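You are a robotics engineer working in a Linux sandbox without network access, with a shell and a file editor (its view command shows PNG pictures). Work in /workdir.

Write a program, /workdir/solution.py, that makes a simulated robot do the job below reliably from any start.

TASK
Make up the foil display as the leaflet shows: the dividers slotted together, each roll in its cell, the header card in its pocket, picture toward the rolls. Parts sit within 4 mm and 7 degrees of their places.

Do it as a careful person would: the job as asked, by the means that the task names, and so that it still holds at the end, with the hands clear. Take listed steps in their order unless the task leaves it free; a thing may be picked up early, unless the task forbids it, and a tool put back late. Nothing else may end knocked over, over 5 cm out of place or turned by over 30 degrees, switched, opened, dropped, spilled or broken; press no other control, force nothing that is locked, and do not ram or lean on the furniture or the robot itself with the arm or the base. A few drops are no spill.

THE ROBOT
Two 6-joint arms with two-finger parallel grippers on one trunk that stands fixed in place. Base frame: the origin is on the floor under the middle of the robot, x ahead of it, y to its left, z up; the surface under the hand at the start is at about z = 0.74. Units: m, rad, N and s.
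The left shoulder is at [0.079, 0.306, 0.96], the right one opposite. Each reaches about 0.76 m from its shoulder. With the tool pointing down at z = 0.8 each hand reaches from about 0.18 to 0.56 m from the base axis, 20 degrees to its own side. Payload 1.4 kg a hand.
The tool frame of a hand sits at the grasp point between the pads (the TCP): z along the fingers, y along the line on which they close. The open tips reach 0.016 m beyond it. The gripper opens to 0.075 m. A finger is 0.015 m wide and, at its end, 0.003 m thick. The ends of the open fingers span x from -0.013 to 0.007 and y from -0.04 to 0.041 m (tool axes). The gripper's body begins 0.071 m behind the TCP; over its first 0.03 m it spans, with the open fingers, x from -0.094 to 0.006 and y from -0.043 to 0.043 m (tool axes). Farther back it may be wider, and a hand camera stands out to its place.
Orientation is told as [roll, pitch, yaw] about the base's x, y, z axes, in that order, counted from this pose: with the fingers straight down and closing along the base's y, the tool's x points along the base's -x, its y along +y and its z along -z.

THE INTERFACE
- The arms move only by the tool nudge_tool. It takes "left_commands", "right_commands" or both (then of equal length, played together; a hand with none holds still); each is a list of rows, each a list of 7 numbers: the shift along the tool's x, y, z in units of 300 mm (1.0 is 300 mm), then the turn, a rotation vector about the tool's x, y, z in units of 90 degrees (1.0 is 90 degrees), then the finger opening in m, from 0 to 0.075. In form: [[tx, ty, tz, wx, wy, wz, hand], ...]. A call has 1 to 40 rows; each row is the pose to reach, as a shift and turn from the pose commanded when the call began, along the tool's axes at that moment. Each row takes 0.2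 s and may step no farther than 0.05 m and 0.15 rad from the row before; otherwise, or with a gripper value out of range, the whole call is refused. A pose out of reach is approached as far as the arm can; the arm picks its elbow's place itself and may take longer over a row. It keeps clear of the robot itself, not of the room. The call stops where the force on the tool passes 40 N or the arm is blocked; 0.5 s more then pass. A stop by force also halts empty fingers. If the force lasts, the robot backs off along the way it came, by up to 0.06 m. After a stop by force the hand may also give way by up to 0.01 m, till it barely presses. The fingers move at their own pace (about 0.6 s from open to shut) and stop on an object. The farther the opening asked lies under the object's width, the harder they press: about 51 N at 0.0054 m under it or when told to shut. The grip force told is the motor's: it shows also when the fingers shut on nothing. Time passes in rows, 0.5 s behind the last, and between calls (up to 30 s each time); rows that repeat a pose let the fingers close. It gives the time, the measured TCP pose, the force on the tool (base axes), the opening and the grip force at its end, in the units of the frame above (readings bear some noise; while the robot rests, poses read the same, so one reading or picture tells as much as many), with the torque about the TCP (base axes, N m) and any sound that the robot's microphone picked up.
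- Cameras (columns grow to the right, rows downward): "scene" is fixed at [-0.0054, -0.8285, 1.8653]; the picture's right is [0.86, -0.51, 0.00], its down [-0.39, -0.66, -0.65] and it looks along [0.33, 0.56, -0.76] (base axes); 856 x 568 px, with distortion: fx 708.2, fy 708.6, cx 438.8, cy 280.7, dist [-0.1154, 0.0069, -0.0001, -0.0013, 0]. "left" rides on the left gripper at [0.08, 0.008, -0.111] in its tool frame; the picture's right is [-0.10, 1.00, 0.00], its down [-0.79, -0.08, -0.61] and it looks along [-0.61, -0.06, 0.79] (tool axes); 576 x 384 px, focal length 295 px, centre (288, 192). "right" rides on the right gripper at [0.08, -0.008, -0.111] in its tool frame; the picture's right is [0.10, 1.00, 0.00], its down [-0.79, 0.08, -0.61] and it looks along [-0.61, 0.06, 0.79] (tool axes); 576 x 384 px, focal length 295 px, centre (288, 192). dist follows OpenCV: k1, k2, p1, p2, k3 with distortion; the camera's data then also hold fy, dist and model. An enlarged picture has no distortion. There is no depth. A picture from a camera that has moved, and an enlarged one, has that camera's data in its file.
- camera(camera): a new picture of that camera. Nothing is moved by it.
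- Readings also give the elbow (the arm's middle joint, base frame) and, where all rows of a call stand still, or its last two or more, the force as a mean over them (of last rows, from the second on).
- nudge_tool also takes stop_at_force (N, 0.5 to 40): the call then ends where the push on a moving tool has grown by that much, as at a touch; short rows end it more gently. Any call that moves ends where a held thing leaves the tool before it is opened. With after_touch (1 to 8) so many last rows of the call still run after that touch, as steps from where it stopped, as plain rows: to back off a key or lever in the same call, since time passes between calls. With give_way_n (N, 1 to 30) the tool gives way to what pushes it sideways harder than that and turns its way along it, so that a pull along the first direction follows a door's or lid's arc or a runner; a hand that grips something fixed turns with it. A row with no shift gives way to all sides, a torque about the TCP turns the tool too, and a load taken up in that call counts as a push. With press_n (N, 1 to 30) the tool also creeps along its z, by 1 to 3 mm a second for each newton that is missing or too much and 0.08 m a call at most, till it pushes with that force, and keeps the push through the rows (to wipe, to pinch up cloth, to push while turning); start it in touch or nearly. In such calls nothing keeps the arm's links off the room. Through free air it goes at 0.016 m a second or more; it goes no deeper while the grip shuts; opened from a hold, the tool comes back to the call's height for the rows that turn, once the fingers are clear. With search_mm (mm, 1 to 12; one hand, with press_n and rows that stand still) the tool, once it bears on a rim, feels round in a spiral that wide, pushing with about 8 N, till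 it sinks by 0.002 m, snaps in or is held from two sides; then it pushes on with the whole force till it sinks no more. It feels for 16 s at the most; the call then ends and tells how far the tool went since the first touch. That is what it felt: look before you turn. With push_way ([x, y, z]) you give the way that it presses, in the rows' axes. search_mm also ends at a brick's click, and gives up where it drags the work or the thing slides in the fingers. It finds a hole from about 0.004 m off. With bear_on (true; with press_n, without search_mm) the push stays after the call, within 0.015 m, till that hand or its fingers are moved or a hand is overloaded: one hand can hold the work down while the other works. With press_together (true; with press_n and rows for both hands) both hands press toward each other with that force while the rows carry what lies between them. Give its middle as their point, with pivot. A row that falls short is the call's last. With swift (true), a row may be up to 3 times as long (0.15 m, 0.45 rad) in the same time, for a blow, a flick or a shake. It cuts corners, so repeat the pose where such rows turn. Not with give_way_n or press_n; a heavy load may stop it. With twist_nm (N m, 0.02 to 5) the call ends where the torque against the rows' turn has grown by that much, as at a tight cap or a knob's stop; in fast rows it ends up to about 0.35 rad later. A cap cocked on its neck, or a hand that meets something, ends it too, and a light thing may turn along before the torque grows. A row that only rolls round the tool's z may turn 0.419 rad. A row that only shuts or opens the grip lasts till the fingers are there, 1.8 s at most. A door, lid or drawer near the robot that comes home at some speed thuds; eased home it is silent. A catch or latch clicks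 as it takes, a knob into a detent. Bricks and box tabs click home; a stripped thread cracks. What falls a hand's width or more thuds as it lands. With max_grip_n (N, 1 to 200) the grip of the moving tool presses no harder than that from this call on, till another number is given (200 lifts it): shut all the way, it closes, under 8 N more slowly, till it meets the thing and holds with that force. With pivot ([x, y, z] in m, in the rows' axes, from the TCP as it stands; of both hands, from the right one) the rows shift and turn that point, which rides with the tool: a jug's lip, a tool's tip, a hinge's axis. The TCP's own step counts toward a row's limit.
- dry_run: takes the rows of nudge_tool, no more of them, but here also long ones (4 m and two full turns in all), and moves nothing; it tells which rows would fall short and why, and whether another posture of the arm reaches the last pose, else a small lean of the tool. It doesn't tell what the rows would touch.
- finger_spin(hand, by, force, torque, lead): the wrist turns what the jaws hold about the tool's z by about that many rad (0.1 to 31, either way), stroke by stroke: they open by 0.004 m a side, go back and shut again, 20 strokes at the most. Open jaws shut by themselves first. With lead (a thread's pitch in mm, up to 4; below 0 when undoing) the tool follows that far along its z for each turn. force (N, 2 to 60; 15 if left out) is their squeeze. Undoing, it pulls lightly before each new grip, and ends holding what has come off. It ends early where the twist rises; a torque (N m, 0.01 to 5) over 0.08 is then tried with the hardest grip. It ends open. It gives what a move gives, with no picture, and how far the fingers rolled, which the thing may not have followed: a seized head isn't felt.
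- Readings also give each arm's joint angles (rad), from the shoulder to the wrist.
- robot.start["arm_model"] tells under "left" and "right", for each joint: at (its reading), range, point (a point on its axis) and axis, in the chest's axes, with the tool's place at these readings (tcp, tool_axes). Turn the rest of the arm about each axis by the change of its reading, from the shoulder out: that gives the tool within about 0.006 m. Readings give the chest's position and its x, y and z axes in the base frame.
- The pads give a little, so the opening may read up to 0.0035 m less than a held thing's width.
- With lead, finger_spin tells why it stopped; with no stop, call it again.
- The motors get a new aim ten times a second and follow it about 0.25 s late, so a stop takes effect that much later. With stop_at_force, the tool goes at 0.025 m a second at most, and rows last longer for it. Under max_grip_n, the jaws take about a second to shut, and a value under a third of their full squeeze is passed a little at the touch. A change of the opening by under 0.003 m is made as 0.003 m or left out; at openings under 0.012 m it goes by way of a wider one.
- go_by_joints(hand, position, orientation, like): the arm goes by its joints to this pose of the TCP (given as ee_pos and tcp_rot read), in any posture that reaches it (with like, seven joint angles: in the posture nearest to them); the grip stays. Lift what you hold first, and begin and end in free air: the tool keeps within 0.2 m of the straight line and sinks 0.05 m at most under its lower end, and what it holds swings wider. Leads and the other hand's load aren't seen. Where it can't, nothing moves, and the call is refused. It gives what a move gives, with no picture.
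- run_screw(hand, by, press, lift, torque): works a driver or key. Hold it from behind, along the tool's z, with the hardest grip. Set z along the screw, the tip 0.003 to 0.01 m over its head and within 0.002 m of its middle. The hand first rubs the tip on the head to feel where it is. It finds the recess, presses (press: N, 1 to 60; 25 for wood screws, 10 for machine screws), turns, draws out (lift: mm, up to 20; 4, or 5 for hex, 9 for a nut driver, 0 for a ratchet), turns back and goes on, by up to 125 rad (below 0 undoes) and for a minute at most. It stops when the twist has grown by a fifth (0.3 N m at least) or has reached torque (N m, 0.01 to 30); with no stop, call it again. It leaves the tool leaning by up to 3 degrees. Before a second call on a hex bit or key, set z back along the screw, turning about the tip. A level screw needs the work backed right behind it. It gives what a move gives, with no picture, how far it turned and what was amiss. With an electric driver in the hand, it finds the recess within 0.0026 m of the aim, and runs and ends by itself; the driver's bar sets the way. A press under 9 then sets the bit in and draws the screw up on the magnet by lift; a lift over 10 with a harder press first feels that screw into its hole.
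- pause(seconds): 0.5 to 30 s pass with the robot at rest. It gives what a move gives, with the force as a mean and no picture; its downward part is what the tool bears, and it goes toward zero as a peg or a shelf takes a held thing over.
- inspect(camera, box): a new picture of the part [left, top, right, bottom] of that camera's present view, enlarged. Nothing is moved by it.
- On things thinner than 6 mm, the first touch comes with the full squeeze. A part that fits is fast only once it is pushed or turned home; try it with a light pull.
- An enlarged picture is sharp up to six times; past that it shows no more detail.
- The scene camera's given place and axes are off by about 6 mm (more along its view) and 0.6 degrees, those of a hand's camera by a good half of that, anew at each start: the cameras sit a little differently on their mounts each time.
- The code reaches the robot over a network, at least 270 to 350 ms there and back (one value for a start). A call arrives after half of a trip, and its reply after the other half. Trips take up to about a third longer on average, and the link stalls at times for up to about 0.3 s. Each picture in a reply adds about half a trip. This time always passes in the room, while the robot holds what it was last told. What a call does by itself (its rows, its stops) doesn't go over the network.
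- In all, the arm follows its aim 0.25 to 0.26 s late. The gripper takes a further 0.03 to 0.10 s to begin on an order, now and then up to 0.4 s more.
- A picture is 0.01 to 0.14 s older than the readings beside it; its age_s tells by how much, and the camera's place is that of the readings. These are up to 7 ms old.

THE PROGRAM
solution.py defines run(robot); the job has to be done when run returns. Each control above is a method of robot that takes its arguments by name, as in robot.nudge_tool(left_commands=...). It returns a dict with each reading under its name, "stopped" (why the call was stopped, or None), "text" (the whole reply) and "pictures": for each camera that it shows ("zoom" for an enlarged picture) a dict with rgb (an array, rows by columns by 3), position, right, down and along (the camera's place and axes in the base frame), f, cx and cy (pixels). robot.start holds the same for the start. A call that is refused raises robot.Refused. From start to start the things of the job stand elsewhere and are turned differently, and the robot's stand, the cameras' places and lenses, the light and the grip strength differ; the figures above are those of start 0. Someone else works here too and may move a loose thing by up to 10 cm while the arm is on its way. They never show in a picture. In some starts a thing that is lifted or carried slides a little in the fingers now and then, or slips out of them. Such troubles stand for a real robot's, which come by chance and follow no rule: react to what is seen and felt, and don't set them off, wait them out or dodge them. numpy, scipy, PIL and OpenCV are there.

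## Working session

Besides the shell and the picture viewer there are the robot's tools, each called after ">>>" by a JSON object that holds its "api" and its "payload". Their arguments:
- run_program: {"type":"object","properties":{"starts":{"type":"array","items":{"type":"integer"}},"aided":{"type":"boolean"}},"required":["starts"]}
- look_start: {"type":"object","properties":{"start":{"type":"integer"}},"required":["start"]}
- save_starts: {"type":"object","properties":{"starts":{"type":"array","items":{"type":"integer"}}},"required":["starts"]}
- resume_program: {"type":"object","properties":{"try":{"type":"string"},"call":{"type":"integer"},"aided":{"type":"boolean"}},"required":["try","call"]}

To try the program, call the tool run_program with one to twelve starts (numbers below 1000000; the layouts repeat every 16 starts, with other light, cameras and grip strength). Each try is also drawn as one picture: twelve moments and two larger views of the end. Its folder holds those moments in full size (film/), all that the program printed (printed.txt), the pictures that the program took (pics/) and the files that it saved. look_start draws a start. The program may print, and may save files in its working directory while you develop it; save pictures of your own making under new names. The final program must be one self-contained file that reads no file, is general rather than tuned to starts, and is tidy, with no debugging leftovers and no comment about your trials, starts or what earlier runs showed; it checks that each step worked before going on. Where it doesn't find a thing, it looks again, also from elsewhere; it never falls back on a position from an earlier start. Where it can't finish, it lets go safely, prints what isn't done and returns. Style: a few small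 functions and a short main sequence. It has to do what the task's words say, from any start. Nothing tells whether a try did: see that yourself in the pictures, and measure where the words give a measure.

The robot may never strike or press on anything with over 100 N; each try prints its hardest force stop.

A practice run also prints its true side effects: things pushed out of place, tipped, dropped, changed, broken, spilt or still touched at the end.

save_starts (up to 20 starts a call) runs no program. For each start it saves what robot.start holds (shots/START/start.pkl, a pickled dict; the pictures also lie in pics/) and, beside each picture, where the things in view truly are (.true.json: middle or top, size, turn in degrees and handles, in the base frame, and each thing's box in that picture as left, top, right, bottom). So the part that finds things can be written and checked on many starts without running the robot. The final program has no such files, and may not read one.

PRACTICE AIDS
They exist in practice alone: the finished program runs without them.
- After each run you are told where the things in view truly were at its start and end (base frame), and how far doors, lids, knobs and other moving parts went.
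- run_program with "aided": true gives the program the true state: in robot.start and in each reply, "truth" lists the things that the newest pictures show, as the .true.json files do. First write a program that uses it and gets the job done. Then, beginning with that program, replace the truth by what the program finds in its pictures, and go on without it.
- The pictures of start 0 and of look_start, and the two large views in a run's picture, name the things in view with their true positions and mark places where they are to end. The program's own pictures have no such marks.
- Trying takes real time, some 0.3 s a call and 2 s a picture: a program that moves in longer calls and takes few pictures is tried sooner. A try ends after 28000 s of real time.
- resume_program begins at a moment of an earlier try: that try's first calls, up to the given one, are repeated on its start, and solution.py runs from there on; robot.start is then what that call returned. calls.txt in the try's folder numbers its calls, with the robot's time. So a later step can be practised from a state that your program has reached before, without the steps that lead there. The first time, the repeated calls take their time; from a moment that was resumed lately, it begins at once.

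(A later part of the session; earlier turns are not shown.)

```bash
cd /workdir && ls src dev tmp && wc -l src/*.py dev/*.py && cat mk.sh && cat src/a_geometry.py src/b_vision.py
```

```text
dev:
base0.py
e1.py
e2.py
e3.py
e4.py
e5.py
e6.py
e7.py
e8.py
hook.py
vis0.py
x1.py
x2.py
x3.py
x4.py
x5.py
x5a.py
x6.py
x6a.py
x7.py

src:
a_geometry.py
b_vision.py
c_search.py
d_arm.py
e_bench.py
f_plan.py
g_work.py
h_job.py
z_main.py

tmp:
a.png
b.png
boxfit.pkl
e0.txt
e1.txt
e2.txt
e3fit.pkl
e3fit2.pkl
ev.sh
feas.py
kin.py
kin0.py
lay.py
lay2.py
lg.sh
lib.py
m0.png
m1.png
m2.png
m3.png
mm.py
mont.py
p1.py
pl.py
r1.py
r2.py
r3.py
r4.py
s1.py
sh.py
src_v1
t1.py
t10.py
t11.py
t2.py
t3.py
t4.py
t5.py
t6.py
t7.py
t8.py
t9.py
v1.py
v2.py
v3.py
v4.py
   74 src/a_geometry.py
  293 src/b_vision.py
  109 src/c_search.py
  169 src/d_arm.py
  146 src/e_bench.py
  210 src/f_plan.py
  265 src/g_work.py
   46 src/h_job.py
   22 src/z_main.py
   80 dev/base0.py
   25 dev/e1.py
   38 dev/e2.py
   22 dev/e3.py
   13 dev/e4.py
    9 dev/e5.py
   29 dev/e6.py
   17 dev/e7.py
   20 dev/e8.py
   90 dev/hook.py
  148 dev/vis0.py
   12 dev/x1.py
    2 dev/x2.py
   10 dev/x3.py
   15 dev/x4.py
   16 dev/x5.py
   16 dev/x5a.py
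   21 dev/x6.py
   21 dev/x6a.py
   14 dev/x7.py
 1952 total
#!/bin/bash
cat /workdir/src/[a-y]_*.py ${1:-/workdir/src/z_main.py} /workdir/dev/hook.py > /workdir/solution.py
python3 -m py_compile /workdir/solution.py
"""Makes up the foil display: dividers, rolls, header card.

The hand cameras find each thing by fitting a block model of it to the edges in
the picture. One hand carries a part while the other looks on, and the part is
steered into its seat as both cameras see it against the box.
Lengths are in mm, angles in degrees, and poses are 4 x 4 matrices.
"""
import itertools

import cv2
import numpy as np
from numpy.linalg import inv, norm
from scipy.optimize import least_squares
from scipy.spatial.transform import Rotation

TABLE = 740.0


class Trouble(Exception):
    """A step that could not be done."""


# ---------------------------------------------------------------- geometry

def rigid(axes, place):
    matrix = np.eye(4)
    matrix[:3, :3], matrix[:3, 3] = axes, place
    return matrix


def pose(x=0, y=0, z=0, yaw=0, pitch=0, roll=0):
    turn = Rotation.from_euler("xyz", [roll, pitch, yaw], degrees=True)
    return rigid(turn.as_matrix(), [x, y, z])


def from_step(step):
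    """The pose for a shift and a rotation vector."""
    return rigid(Rotation.from_rotvec(step[3:], degrees=True).as_matrix(), step[:3])


def step_between(a, b):
    """The shift and rotation vector from a to b, along a's axes."""
    change = inv(a) @ b
    return np.r_[change[:3, 3], Rotation.from_matrix(change[:3, :3]).as_rotvec(degrees=True)]


def between(a, b, share):
    return a @ from_step(share * step_between(a, b))


def apply(matrix, points):
    return np.asarray(points) @ matrix[:3, :3].T + matrix[:3, 3]


def bearing(vector):
    return np.degrees(np.arctan2(vector[1], vector[0]))


def levelled(where):
    """The pose set flat on the table."""
    return pose(*where[:2, 3], TABLE, bearing(where[:, 0]))


def corners(x0, x1, y0, y1, z0, z1):
    return np.array(list(itertools.product((x0, x1), (y0, y1), (z0, z1))), float)


DOWN = pose(pitch=180)


def hand_pose(x, y, z, yaw=0, tilt=0):
    """A tool pose with the fingers down, tilted so that they point toward yaw."""
    return pose(x, y, z, yaw, -tilt) @ DOWN


# ---------------------------------------------------------------- shapes

# The colour of each paint on top faces and on upright faces. The rolls come in the leaflet's order.
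PAINTS = {
    "table": ((85, 115, 90), (85, 115, 90)),
    "maroon": ((115, 55, 58), (60, 32, 30)),
    "cream": ((165, 165, 140), (96, 99, 80)),
    "wood": ((150, 115, 75), (75, 60, 32)),
    "ring": ((130, 108, 66), (130, 108, 66)),
    "hole": ((35, 25, 12), (35, 25, 12)),
    "gold": ((121, 107, 37), (80, 80, 22)),
    "silver": ((163, 166, 156), (108, 110, 102)),
    "orange": ((116, 66, 22), (80, 48, 8)),
    "red": ((142, 30, 24), (75, 18, 14)),
    "pink": ((132, 91, 94), (90, 64, 65)),
    "purple": ((71, 44, 90), (42, 25, 55)),
    "blue": ((29, 67, 135), (12, 45, 80)),
    "green": ((25, 105, 40), (12, 65, 22)),
    "black": ((26, 27, 22), (10, 14, 10)),
}


def features(rgb):
    """Log colour, and a fourth channel that tells the green mat from warm things."""
    log = np.log(np.asarray(rgb, np.float32) + 8)
    return np.concatenate([log, 3 * np.clip(log[..., 1:2] - log[..., :1], 0, 0.17)], -1)


LOOKS = features(list(PAINTS.values()))
COLOURS = list(PAINTS)[-9:]


class Body:
    """A rigid thing of painted blocks (paint, x0, x1, y0, y1, z0, z1), or of upright cylinders."""

    def __init__(self, name, blocks, is_round=False):
        self.name, self.is_round = name, is_round
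        self.paint = np.array([list(PAINTS).index(block[0]) for block in blocks])
        spans = np.sort(np.reshape([block[1:] for block in blocks], (-1, 3, 2)).astype(float))
        self.low, self.high = spans[..., 0], spans[..., 1]
        self.corners = corners(*np.c_[self.low.min(0), self.high.max(0)].ravel())
        self.middle = self.corners.mean(0)
        self.points, self.tangents = self.rims() if is_round else self.block_edges()
        self.holder, self.place = None, None

    @property
    def pose(self):
        """Its pose in the base frame; place counts from the body or arm that holds it."""
        return self.place if self.holder is None else self.holder.pose @ self.place

    def put(self, where, holder=None):
        self.holder = holder
        self.place = where if holder is None else inv(holder.pose) @ where

    def block_edges(self):
        points, tangents = [], []
        for low, high in zip(self.low, self.high):
            for axis, ends in itertools.product(range(3), itertools.product((0.0, 1.0), repeat=2)):
                count = round((high - low)[axis] / 4)
                for share in (np.arange(count) + 0.5) / max(count, 1):
                    points.append(low + np.insert(ends, axis, share) * (high - low))
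                    tangents.append(np.eye(3)[axis])
        return np.array(points), np.array(tangents)

    def rims(self):
        points = []
        for (radius, _, top), bottom in zip(self.high, self.low[:, 2]):
            angles = np.linspace(0, 2 * np.pi, round(2.5 * radius), endpoint=False)
            points += [(radius * np.cos(angle), radius * np.sin(angle), z) for angle in angles for z in (bottom, top)]
        return np.array(points), np.cross([0, 0, 1], points) / norm(np.array(points)[:, :2], axis=1, keepdims=True)

    def edges(self, eye):
        """Points on its edges, with a cylinder's outline as seen from eye, and their directions."""
        if not self.is_round:
            return self.points, self.tangents
        radius, _, height = self.high[0]
        half = np.arccos(min(1, radius / norm(eye[:2])))
        outline = [(radius * np.cos(angle), radius * np.sin(angle), z)
                   for angle in np.arctan2(eye[1], eye[0]) + np.array([-half, half])
                   for z in np.arange(2, height, 3)]
        upward = np.tile([0, 0, 1], (len(outline), 1))
        return np.vstack([self.points, outline]), np.vstack([self.tangents, upward])

    def cast(self, eye, rays):
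        """For rays in its own frame: how far each goes, the paint hit and whether on a side."""
        rays = np.where(np.abs(rays) < 1e-9, 1e-9, rays)[:, None]
        first, second = (self.low - eye) / rays, (self.high - eye) / rays
        enter, leave = np.minimum(first, second), np.maximum(first, second)
        if self.is_round:
            square = (rays[..., :2] ** 2).sum(2)
            nearest = -(rays[..., :2] @ eye[:2]) / square
            inside = nearest ** 2 - (eye[:2] @ eye[:2] - self.high[:, 0] ** 2) / square
            half = np.sign(inside) * np.sqrt(np.abs(inside))
            enter[..., :2], leave[..., :2] = (nearest - half)[..., None], (nearest + half)[..., None]
        depth = enter.max(2)
        depth[(depth >= leave.min(2)) | (depth < 0)] = np.inf
        ray, block = np.arange(len(depth)), depth.argmin(1)
        return depth[ray, block], self.paint[block], enter[ray, block].argmax(1) != 2

    def distance(self, points):
        """How far the nearest of these points (base frame) is from it."""
        local = apply(inv(self.pose), points)[:, None]
        outside = np.maximum(self.low - local, local - self.high)
        if self.is_round:
            outside[..., 0], outside[..., 1] = norm(local[..., :2], axis=2) - self.high[:, 0], -np.inf
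        return (norm(np.maximum(outside, 0), axis=2) + np.minimum(outside.max(2), 0)).min()


MIDDLE, PITCH, FLOOR = -4.4, 42.6, 4.2


def make_box():
    """x runs from its front to the pocket, y to its left."""
    blocks = [("maroon", -71, -67.2, -66.5, 66.5, 0, 36), ("maroon", 58.5, 62.4, -62.7, 62.7, 0, 36),
              ("maroon", 67.3, 71.1, -62.7, 62.7, 0, 43.5), ("cream", -67.2, 58.5, -62.7, 62.7, 0, FLOOR)]
    for side in (-1, 1):
        blocks.append(("maroon", -67.2, 71, side * 62.7, side * 66.5, 0, 36))
        for x, way in itertools.product((MIDDLE - PITCH / 2, MIDDLE + PITCH / 2), (-1, 1)):
            blocks.append(("cream", x + 2 * way, x + 5 * way, side * 58.7, side * 62.7, FLOOR, 34))
    return Body("box", blocks)


def make_rest():
    """x runs from the first divider to the header card."""
    walls = [-110] + [x + way for x in range(-90, 91, 45) for way in (-2, 2)] + [110]
    lands = [("wood", x0, x1, -50, 50, 6, 18) for x0, x1 in zip(walls[::2], walls[1::2])]
    return Body("rest", lands + [("wood", -110, 110, -50, 50, 0, 6)])


def make_divider(name, slots_up):
    solid, slotted = ((0, 20), (20, 40)) if slots_up else ((20, 40), (0, 20))
    teeth = [("cream", x0, x1, -1.5, 1.5, *slotted) for x0, x1 in ((-62, -23), (-19.6, 19.6), (23, 62))]
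    return Body(name, teeth + [("cream", -62, 62, -1.5, 1.5, *solid)])


def make_card():
    """Its picture faces -y."""
    return Body("header card", [("maroon", -61.5, 61.5, -1.5, -1.2, 0, 150),
                                ("cream", -61.5, 61.5, -1.2, 1.5, 0, 150)])


def make_roll(colour):
    tubes = ((colour, 18.4, 1.2), (colour, 17.2, 0.04), ("ring", 9.5, 0.02), ("hole", 7.2, 0))
    return Body(colour + " roll", [(paint, -r, r, -r, r, inset, 64 - inset) for paint, r, inset in tubes], True)


# ---------------------------------------------------------------- seeing

class View:
    """A picture with its camera's pose; free marks the pixels that no hand covers."""

    def __init__(self, picture, camera, hulls):
        self.camera, self.focal = camera, picture["f"]
        self.centre = np.array([picture["cx"], picture["cy"]]) - 0.5
        self.rgb = cv2.GaussianBlur(picture["rgb"].astype(np.float32), (0, 0), 0.7)
        self.features = features(self.rgb)
        self.free = np.ones(self.rgb.shape[:2], np.float32)
        for hull in hulls:
            seen = apply(inv(camera), hull)
            if seen[:, 2].min() > 10:
                cv2.fillConvexPoly(self.free, cv2.convexHull(np.int32(self.pixels(seen))), 0)

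    def pixels(self, seen):
        return self.focal * seen[..., :2] / np.maximum(seen[..., 2:], 1) + self.centre

    def rays(self, pixels):
        flat = (pixels - self.centre) / self.focal
        return np.concatenate([flat, np.ones_like(flat[..., :1])], -1)


def sample(image, pixels):
    return cv2.remap(image, pixels.astype(np.float32), None, cv2.INTER_LINEAR)


def render(camera, rays, scene):
    """Depth, paint and side along rays of a camera, for a scene of (body, pose) on the table."""
    nearest = [np.full(len(rays), np.inf), np.zeros(len(rays), int), np.zeros(len(rays), int)]
    for body, where in scene:
        local = inv(where) @ camera
        hit = body.cast(local[:3, 3], rays @ local[:3, :3].T)
        closer = hit[0] < nearest[0]
        nearest = [np.where(closer, new, old) for new, old in zip(hit, nearest)]
    return nearest


def edge_weights(contrast, by_hue):
    """The mix of the features that should rise across edges of that contrast."""
    on_mat = np.abs(contrast[:, 3:]) > 0.4
    grey = contrast[:, :3].mean(1, keepdims=True)
    hue = contrast[:, :3] - grey
    is_vivid = norm(hue, axis=1, keepdims=True) > 0.25
    colour = hue + 0.4 * grey * ~(is_vivid & (by_hue | on_mat))
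    colour *= (is_vivid | ~on_mat) / norm(colour, axis=1, keepdims=True)
    return np.c_[colour, np.sign(contrast[:, 3:]) * on_mat]


def visible_edges(view, group, where, others):
    """The edge points of a group of bodies that the view should show.

    Gives the points, their pixels, their normals, the weights by which to find them, and
    which of them part two paints and so are sure to show in any light.
    """
    local = inv(view.camera) @ where
    points, tangents = [], []
    for body, place in group:
        own_points, own_tangents = body.edges(inv(local @ place)[:3, 3])
        points.append(apply(place, own_points))
        tangents.append(own_tangents @ place[:3, :3].T)
    points, tangents = np.vstack(points), np.vstack(tangents)
    scene = [(body, where @ place) for body, place in group] + others
    seen = apply(local, points)
    pixels = view.pixels(seen)
    along = view.pixels(apply(local, points + tangents)) - pixels
    keep = sample(view.free, pixels[None])[0] > 0.99
    keep &= norm(along, axis=1) * seen[:, 2] > 0.25 * view.focal
    keep[keep] = render(view.camera, seen[keep], scene)[0] > 0.998
    points, pixels, along = points[keep], pixels[keep], along[keep]
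    normals = along[:, ::-1] * [1, -1] / norm(along, axis=1, keepdims=True)
    before, after = (tuple(render(view.camera, view.rays(pixels + way * normals), scene)[1:]) for way in (-1.2, 1.2))
    contrast = LOOKS[after] - LOOKS[before]
    keep = norm(contrast, axis=1) > 0.22
    mirrors = [(paint == list(PAINTS).index("silver")) & (side == 1) for paint, side in (before, after)]
    sure = (before[0] != after[0]) & ~mirrors[0] & ~mirrors[1]
    return points[keep], pixels[keep], normals[keep], edge_weights(contrast[keep], group[0][0].is_round), sure[keep]


def match_edges(view, pixels, normals, weights, reach):
    """How far along its normal each edge is found, and whether it is found at all."""
    steps = np.arange(-reach - 2, reach + 2.1, 0.5)
    line = pixels[:, None] + steps[:, None] * normals[:, None]
    profile = (sample(view.features, line) * weights[:, None]).sum(2)
    profile[sample(view.free, line) < 0.99] = np.nan
    rise = profile[:, 4:] - profile[:, :-4]
    peaks = np.where((rise[:, 1:-1] >= rise[:, :-2]) & (rise[:, 1:-1] > rise[:, 2:]), rise[:, 1:-1], 0)
    best = (np.minimum(peaks, 0.35) * np.exp(-0.8 * (steps[3:-3] / reach) ** 2)).argmax(1)
    offsets, near = steps[3:-3][best], np.arange(-2.5, 2.6, 0.5)
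    for _ in range(2):
        rgb = sample(view.rgb, pixels[:, None] + (offsets[:, None] + near)[..., None] * normals[:, None])
        jump = rgb[:, -2] - rgb[:, 1]
        slope = np.maximum((np.diff(rgb, axis=1) * jump[:, None]).sum(2), 0) ** 2 + 1e-9
        offsets = offsets + (slope * (near[1:] - 0.25)).sum(1) / slope.sum(1)
    return offsets, peaks[np.arange(len(best)), best] > 0.06


def fit_edges(views, group, start, guess, doubt, others, reaches):
    """Moves a group from start till its edges lie on the pictures'; gives the pose and the share that do.

    doubt is how far the pose may be from guess, along and about each of its axes.
    """
    where, prior, share = start, np.diag(1.0 / np.square(doubt)), 0
    for reach in reaches:
        found, counts, expected = [], [], 0
        for view in views:
            points, pixels, normals, weights, sure = visible_edges(view, group, where, others)
            if len(points):
                offsets, ok = match_edges(view, pixels, normals, weights, reach)
                found.append((view, points[ok], pixels[ok] + (offsets[:, None] * normals)[ok], normals[ok]))
                worth = np.where(sure, 1, 0.15)
                counts.append(worth[ok])
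                expected += worth.sum()
        if expected < 15:
            return where, 0
        for scale in np.maximum(0.6, reach * 0.5 * 0.7 ** np.arange(6)):
            slopes, misses, leeway = [], [], []
            for view, points, targets, normals in found:
                local = inv(view.camera) @ where
                seen = apply(local, points)
                slope = np.c_[normals, -(normals * seen[:, :2]).sum(1) / seen[:, 2]]
                slope = slope * view.focal / seen[:, 2:] @ local[:3, :3]
                slopes.append(np.c_[slope, np.radians(np.cross(points, slope))])
                misses.append(((targets - view.pixels(seen)) * normals).sum(1))
                leeway.append(np.maximum(1.2, 0.7 * view.focal / seen[:, 2]))
            slopes, misses = np.vstack(slopes), np.concatenate(misses)
            weighted = slopes.T * 0.2 / (max(1, scale) * (1 + (misses / scale) ** 2)) ** 2
            pull = weighted @ misses + prior @ step_between(where, guess)
            where = where @ from_step(np.linalg.solve(weighted @ slopes + prior, pull))
        share = (np.abs(misses) < np.concatenate(leeway)) @ np.concatenate(counts) / expected
    return where, share


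def fit(views, group, guess, doubt, others=(), enough=0.75, tries=8):
    """The best of several edge fits, begun around the guess and around the best so far."""
    random, best, best_share = np.random.default_rng(0), guess, 0
    for attempt in range(tries):
        start = (best if attempt % 2 else guess) @ from_step(random.normal(0, doubt) * 0.5 * (attempt > 0))
        where, share = fit_edges(views, group, start, guess, doubt, list(others), (20, 12, 7, 4, 3))
        if share > best_share:
            best, best_share = where, share
        if best_share > enough:
            break
    return best, best_share
```

```bash
cd /workdir && cat src/c_search.py src/d_arm.py
```

```text
def plan_view(view, area, height, grain):
    """The picture laid out on a level plane: the plane's points, their features and what is in sight."""
    xs, ys = np.arange(*area[:2], grain), np.arange(*area[2:], grain)
    points = np.stack(np.meshgrid(xs, ys, [height], indexing="ij"), -1)[:, :, 0]
    pixels = view.pixels(apply(inv(view.camera), points))
    return points, sample(view.features, pixels)[..., :3], sample(view.free, pixels) > 0.99


def balance(view):
    """What the light and the camera add to the log colours, judged by the mat."""
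    log = view.features[::4, ::4, :3][view.free[::4, ::4] > 0]
    mat = log[(np.abs(log[:, 1] - log[:, 0] - 0.25) < 0.22) & (np.abs(log[:, 2] - log[:, 1] + 0.2) < 0.25)]
    return np.median(mat, axis=0) - LOOKS[0, 0, :3] if len(mat) else np.zeros(3)


def unlikeness(log, looks):
    """How far log colours are from a paint's; brightness counts for little."""
    gap = log - looks[..., :3]
    grey = gap.mean(-1, keepdims=True)
    return norm(gap - 0.85 * grey, axis=-1)


def search(view, group, area, headings):
    """The pose within area (x0, x1, y0, y1) at which the group's colours best match the picture."""
    points, log, in_sight = plan_view(view, np.add(area, [-150, 150, -150, 150]), TABLE + 20, 4)
    wanted = np.union1d(range(4), [body.paint[0] for body, _ in group])
    gaps = unlikeness(log[:, :, None, None] - balance(view), LOOKS[wanted]).min(3)
    votes = np.where(gaps.min(2) < 0.35, wanted[gaps.argmin(2)], -1)
    maps = {paint: np.float32(np.where(in_sight, votes == paint, 0.3)) for paint in wanted}
    patch = points[:75, :75] - points[37, 37] * [1, 1, 0]
    best, place = (0, np.eye(4)), np.array([np.mean(area[:2]), np.mean(area[2:]), 0])
    for turn, is_fine in [(heading, False) for heading in headings] + [(turn, True) for turn in (0, 3, -3, 2, -2)]:
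        heading = turn
        if is_fine:
            place, heading = best[1][:3, 3] * [1, 1, 0], bearing(best[1][:, 0]) + turn
        scene = [(body, pose(*place[:2], TABLE, heading) @ at) for body, at in group]
        paints = render(view.camera, apply(inv(view.camera), patch + place).reshape(-1, 3), scene)[1].reshape(75, 75)
        around = cv2.dilate(np.uint8(paints > 0), np.ones((9, 9))) > 0
        masks = [(paint, np.float32(around & (paints == paint))) for paint in np.intersect1d(paints, wanted)]
        score = np.mean([cv2.matchTemplate(maps[paint], mask / mask.sum(), cv2.TM_CCORR) for paint, mask in masks], 0)
        row, column = np.unravel_index(score.argmax(), score.shape)
        if score.max() > best[0]:
            best = score.max(), pose(*points[row + 37, column + 37, :2], TABLE, heading)
    return best[::-1]


def spot_rolls(view, area):
    """For each colour, how well the likeliest roll top within area matches, and that roll's pose."""
    points, log, in_sight = plan_view(view, area, TABLE + 64, 2)
    log, radius = log - balance(view), 2 * np.hypot(*np.mgrid[-9:10, -9:10])

    def around(image, inner, outer):
        ring = np.float32((radius >= inner) & (radius <= outer))
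        return cv2.filter2D(np.float32(image), -1, ring / ring.sum())

    face, grey = around(log, 12.5, 16), np.log(np.exp(log).mean(2) + 20)
    rough = np.sqrt(np.abs(around(grey ** 2, 12.5, 16) - around(grey, 12.5, 16) ** 2))
    core = np.minimum(around(log[..., 0], 7.5, 9.5) - around(log[..., 0], 0, 5), 0.9)
    gaps = unlikeness(face[:, :, None], LOOKS[-9:, 0])
    scores = (core - 3 * rough)[..., None] - gaps
    scores *= (gaps == gaps.min(2, keepdims=True)) & (around(in_sight, 0, 18) > 0.99)[..., None]
    scores, points = scores.reshape(-1, 9), points.reshape(-1, 3)
    return [(scores[best, colour], pose(*points[best, :2], TABLE)) for colour, best in enumerate(scores.argmax(0))]


def stray_colour(view, part, scene):
    """For each pixel, how much more it looks like the part than like what is known to be there."""
    pixels = np.stack(np.meshgrid(np.arange(1.5, 576, 4), np.arange(1.5, 384, 4)), -1)
    known = np.array([render(view.camera, rays, scene)[1] for rays in view.rays(pixels)])
    gaps = unlikeness(sample(view.features, pixels)[:, :, None, None, :3] - balance(view), LOOKS).min(3)
    rival = gaps[..., 0]
    for paint in np.unique(known):
        near = cv2.dilate(np.uint8(known == paint), np.ones((5, 5))) > 0
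        rival = np.where(near, np.minimum(rival, gaps[..., paint]), rival)
    own = gaps[..., part.paint[:1] if part.is_round else part.paint].min(2)
    lead = np.clip((np.minimum(rival, 0.6) - own) / 0.12, -1.0 * (known == 0), 1)
    return cv2.resize(np.float32(lead), (576, 384)) * view.free


def stray_spots(view, colour):
    """The places on the table, best first, where a patch of stray colour shows."""
    rays = view.rays(np.stack(np.meshgrid(np.arange(576), np.arange(384)), -1)) @ view.camera[:3, :3].T
    spots = view.camera[:3, 3] + rays * (TABLE + 25 - view.camera[2, 3]) / np.minimum(rays[..., 2:], -0.1)
    on_table = (np.abs(spots[..., :2] - [490, -40]) < [260, 480]).all(2)
    patch = np.maximum(colour, 0)
    score = (cv2.blur(patch, (21, 21)) - 1.2 * cv2.blur(patch, (121, 121))) * on_table
    for _ in range(2):
        best = spots.reshape(-1, 3)[score.argmax()]
        if score.max() > 0.25:
            yield best
        score = score * (norm(spots - best, axis=2) > 80)


def stray_poses(views, colours, part, spot):
    """Poses near the spot at which the part's bulk is covered by stray colour in all of the views."""
    random = np.random.default_rng(0)
    bulk = random.uniform(part.corners[0], part.corners[-1], (200, 3)) - part.middle
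    bulk = bulk[norm(bulk[:, :2], axis=1) < part.high[0, 0]] if part.is_round else bulk
    places, turns = spot + random.normal(0, 22, (4000, 3)), Rotation.random(4000, random_state=0)
    for spread in 12 * 0.75 ** np.arange(9):
        points = bulk @ turns.as_matrix().transpose(0, 2, 1) + places[:, None]
        score = sum(sample(colour, view.pixels(apply(inv(view.camera), points))).mean(1)
                    for view, colour in zip(views, colours)) + 0.1 * np.minimum(points[..., 2].min(1) - TABLE + 2, 0)
        best = np.argsort(-score)[:60]
        poses = [rigid(turns[index].as_matrix(), places[index]) @ pose(*-part.middle) for index in best[::15]]
        places = places[best.repeat(25)] + random.normal(0, spread, (1500, 3))
        turns = Rotation.from_rotvec(random.normal(0, 2 * spread, (1500, 3)), degrees=True) * turns[best.repeat(25)]
    return poses

# ---------------------------------------------------------------- arms

UPPER_ARM, FOREARM, ELBOW_BEND = 264.0, np.hypot(245, 60), bearing([245, 60])
JOINT_RANGE = np.degrees([[-2.583, -1.536, 0.241, -1.536, 0.035, -2.059],
                          [3.019, 2.059, 3.054, 1.536, 3.107, 2.059]])
BACKLASH = 0.15
TRAVEL = TABLE + 200
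FINGERTIPS = np.array([[4.5, -39, 15.5], [4.5, 39, 15.5]])


def tool_at(side, joints):
    swing, shoulder, elbow, pitch, lean, roll = joints
    return (pose(60, 300 * side, 960, yaw=-side * swing) @ pose(20, pitch=shoulder)
            @ pose(0, 0, UPPER_ARM, pitch=elbow - 90) @ pose(245, 0, 60, pitch=pitch - 90)
            @ pose(0, 0, -74, roll=side * (lean - 90)) @ pose(yaw=side * roll) @ hand_pose(-44, 0, -166.3))


def joints_for(side, tool):
    """The joint angles for a tool pose, and the span from shoulder to wrist that it takes."""
    wrist = apply(tool, [-44, 0, -166.3]) - [60, 300 * side, 960]
    turned = pose(yaw=-bearing(wrist)) @ tool
    lean, pitch = np.degrees(np.arcsin(turned[1, 2])), bearing([-turned[2, 2], turned[0, 2]])
    roll = bearing((inv(pose(pitch=-pitch, roll=lean)) @ turned @ DOWN)[:, 0])
    out = norm(wrist[:2]) - 20 - 74 * np.sin(np.radians(pitch))
    up = wrist[2] + 74 * np.cos(np.radians(pitch))
    span = np.hypot(out, up)
    bend = np.arccos(min(1, (span ** 2 - UPPER_ARM ** 2 - FOREARM ** 2) / (2 * UPPER_ARM * FOREARM)))
    shoulder = bearing([up, out]) - bearing([UPPER_ARM + FOREARM * np.cos(bend), FOREARM * np.sin(bend)])
    elbow = np.degrees(bend) + ELBOW_BEND
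    joints = [-side * bearing(wrist), shoulder, elbow, 180 - pitch - shoulder - elbow, 90 + side * lean, side * roll]
    return np.array(joints), span


def hand_hulls(opening):
    """Convex pieces of the hand in the tool frame: fingers, body, wrist and camera."""
    hulls = [corners(-96, 8, -45, 45, -103, -69), corners(-78, -10, -34, 34, -200, -100),
             corners(-150, -10, -36, 36, -200, -132), corners(66, 94, -22, 22, -127, -97)]
    for side in (-1, 1):
        slices = [corners(back, 9, side * (opening / 2 - 1.5), side * (opening / 2 + thick), z, z)
                  for back, thick, z in ((-10, 4.5, 17), (-42, 15, -20), (-96, 34, -52), (-96, 34, -71))]
        hulls += [np.vstack(pair) for pair in zip(slices, slices[1:])]
    return hulls


def camera_pose(picture):
    axes = np.c_[picture["right"], picture["down"], picture["along"]]
    return rigid(Rotation.from_matrix(axes).as_matrix(), 1000 * np.array(picture["position"]))


class Arm:
    """One arm. Its pose is the true one as far as offsets, the errors of its joint readings, are known."""

    def __init__(self, robot, name):
        self.robot, self.name, self.side = robot, name, 1 if name == "left" else -1
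        self.offsets, self.slack, self.joints, self.opening = np.zeros(6), 0.0, None, 75.0
        self.read(robot.start)
        self.command = self.reading
        picture = robot.start["pictures"][name]
        self.mount = inv(self.reading) @ camera_pose(picture)
        self.focal, self.centre = picture["f"], np.array([picture["cx"], picture["cy"]])

    def read(self, reply):
        turn = Rotation.from_euler("xyz", reply[self.name + "_tcp_rot"]).as_matrix()
        self.reading = rigid(turn, 1000 * np.array(reply[self.name + "_ee_pos"])) @ DOWN
        self.width = 1000 * reply[self.name + "_opening"]
        joints = joints_for(self.side, self.reading)[0]
        if self.joints is not None:
            self.slack = np.clip(self.slack + self.joints[0] - joints[0], -BACKLASH, BACKLASH)
        self.joints = joints

    @property
    def angles(self):
        return self.joints + self.slack * np.eye(6)[0]

    @property
    def pose(self):
        return tool_at(self.side, self.angles + self.offsets)

    @property
    def aim(self):
        """Where the tool was last told to be."""
        return tool_at(self.side, joints_for(self.side, self.command)[0] + self.offsets)

    def reaches(self, goal, span=503):
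        joints, needed = joints_for(self.side, goal)
        joints -= self.offsets
        return needed < span and all(joints > JOINT_RANGE[0] + 3) and all(joints < JOINT_RANGE[1] - 3)

    def azimuth(self, point):
        return bearing(np.subtract(point[:2], [60, 300 * self.side]))

    def command_for(self, goal):
        return tool_at(self.side, joints_for(self.side, goal)[0] - self.offsets)

    def rows(self, goals):
        steps = [step_between(self.command, self.command_for(goal)) / np.repeat([300, 90], 3) for goal in goals]
        return {self.name + "_commands": [step.tolist() + [self.opening / 1000] for step in steps]}

    def has_room(self, goals):
        return "fall short" not in self.robot.dry_run(**self.rows(goals))["text"]

    def follow(self, goals, **options):
        """Runs through tool poses, one a row; tells whether nothing stopped it."""
        for first in range(0, len(goals), 40):
            reply = self.robot.nudge_tool(**self.rows(goals[first:first + 40]), **options)
            self.read(reply)
            if reply["stopped"] or "out of reach" in reply["text"]:
                self.command = self.reading
                if "left the tool" in reply["text"]:
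                    raise Trouble(f"something slipped from the {self.name} hand")
                return False
            self.command = self.command_for(goals[:first + 40][-1])
        return True

    def move(self, *stops, pace=30, **options):
        """Goes along straight lines through the stops, at pace mm a row, and comes to rest."""
        goals = [self.aim]
        for stop in stops:
            start, step = goals[-1], step_between(goals[-1], stop)
            count = int(max(norm(step[:3]) / pace, norm(step[3:]) / min(pace / 2, 6))) + 1
            goals += [between(start, stop, (row + 1) / count) for row in range(count)]
        return self.follow(goals[1:] + goals[-1:] * (4 if pace > 10 else 1), **options)

    def go(self, *stops, pace=30):
        """A move through free air that has to arrive."""
        for _ in range(3):
            arrived = self.move(*stops, pace=pace)
            miss = step_between(self.pose, stops[-1])
            if arrived and norm(miss[:3]) < 15 and norm(miss[3:]) < 5:
                return
            self.command, stops = self.reading, stops[-1:]
        raise Trouble(f"the {self.name} hand is held up")

    def travel(self, goal, height=TRAVEL):
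        """Rises to height, crosses and comes down on the goal."""
        stops = []
        for end in (self.aim, goal):
            lifted = [pose(z=lift) @ end for lift in np.arange(max(0, height - end[2, 3]), 0, -5)]
            stops += [stop for stop in lifted if self.reaches(stop, 508)][:1]
        self.go(*stops, goal)

    def shift(self, *stops, pace=4):
        """Goes slowly through the stops, allowing for how far the tool now is off its aim."""
        lag = inv(self.pose) @ self.aim
        self.move(*[stop @ lag for stop in stops], pace=pace)

    def grip(self, opening, **options):
        self.opening = float(opening)
        self.follow([self.aim] * 2, **options)

    def holds(self, thing):
        least, most = (30, 67) if thing.is_round else (0.6, 6)
        return self.opening == 0 and least < self.width < most

    def hulls(self, tool=None, opening=None):
        tool = self.pose if tool is None else tool
        return [apply(tool, hull) for hull in hand_hulls(self.width if opening is None else opening)]

    def vantage(self, target, distance, yaw, tilt, lowest=TRAVEL):
        """A tool pose whose camera sees the target clear of the fingers, from that far or as reach allows."""
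        for inward, steeper in itertools.product((0, 0.5, 1), range(0, 44, 4)):
            tool = hand_pose(0, 0, 0, yaw + inward * (self.azimuth(target) - yaw), tilt + steeper)
            lens, sight = tool[:3, :3] @ self.mount[:3, 3], tool[:3, :3] @ [-0.33, 0, 0.94]
            tool[:3, 3] = target - lens - sight * max(distance, (target[2] - lens[2] - lowest) / sight[2])
            if self.reaches(tool):
                return tool
        raise Trouble(f"the {self.name} camera cannot get to see the place")
```

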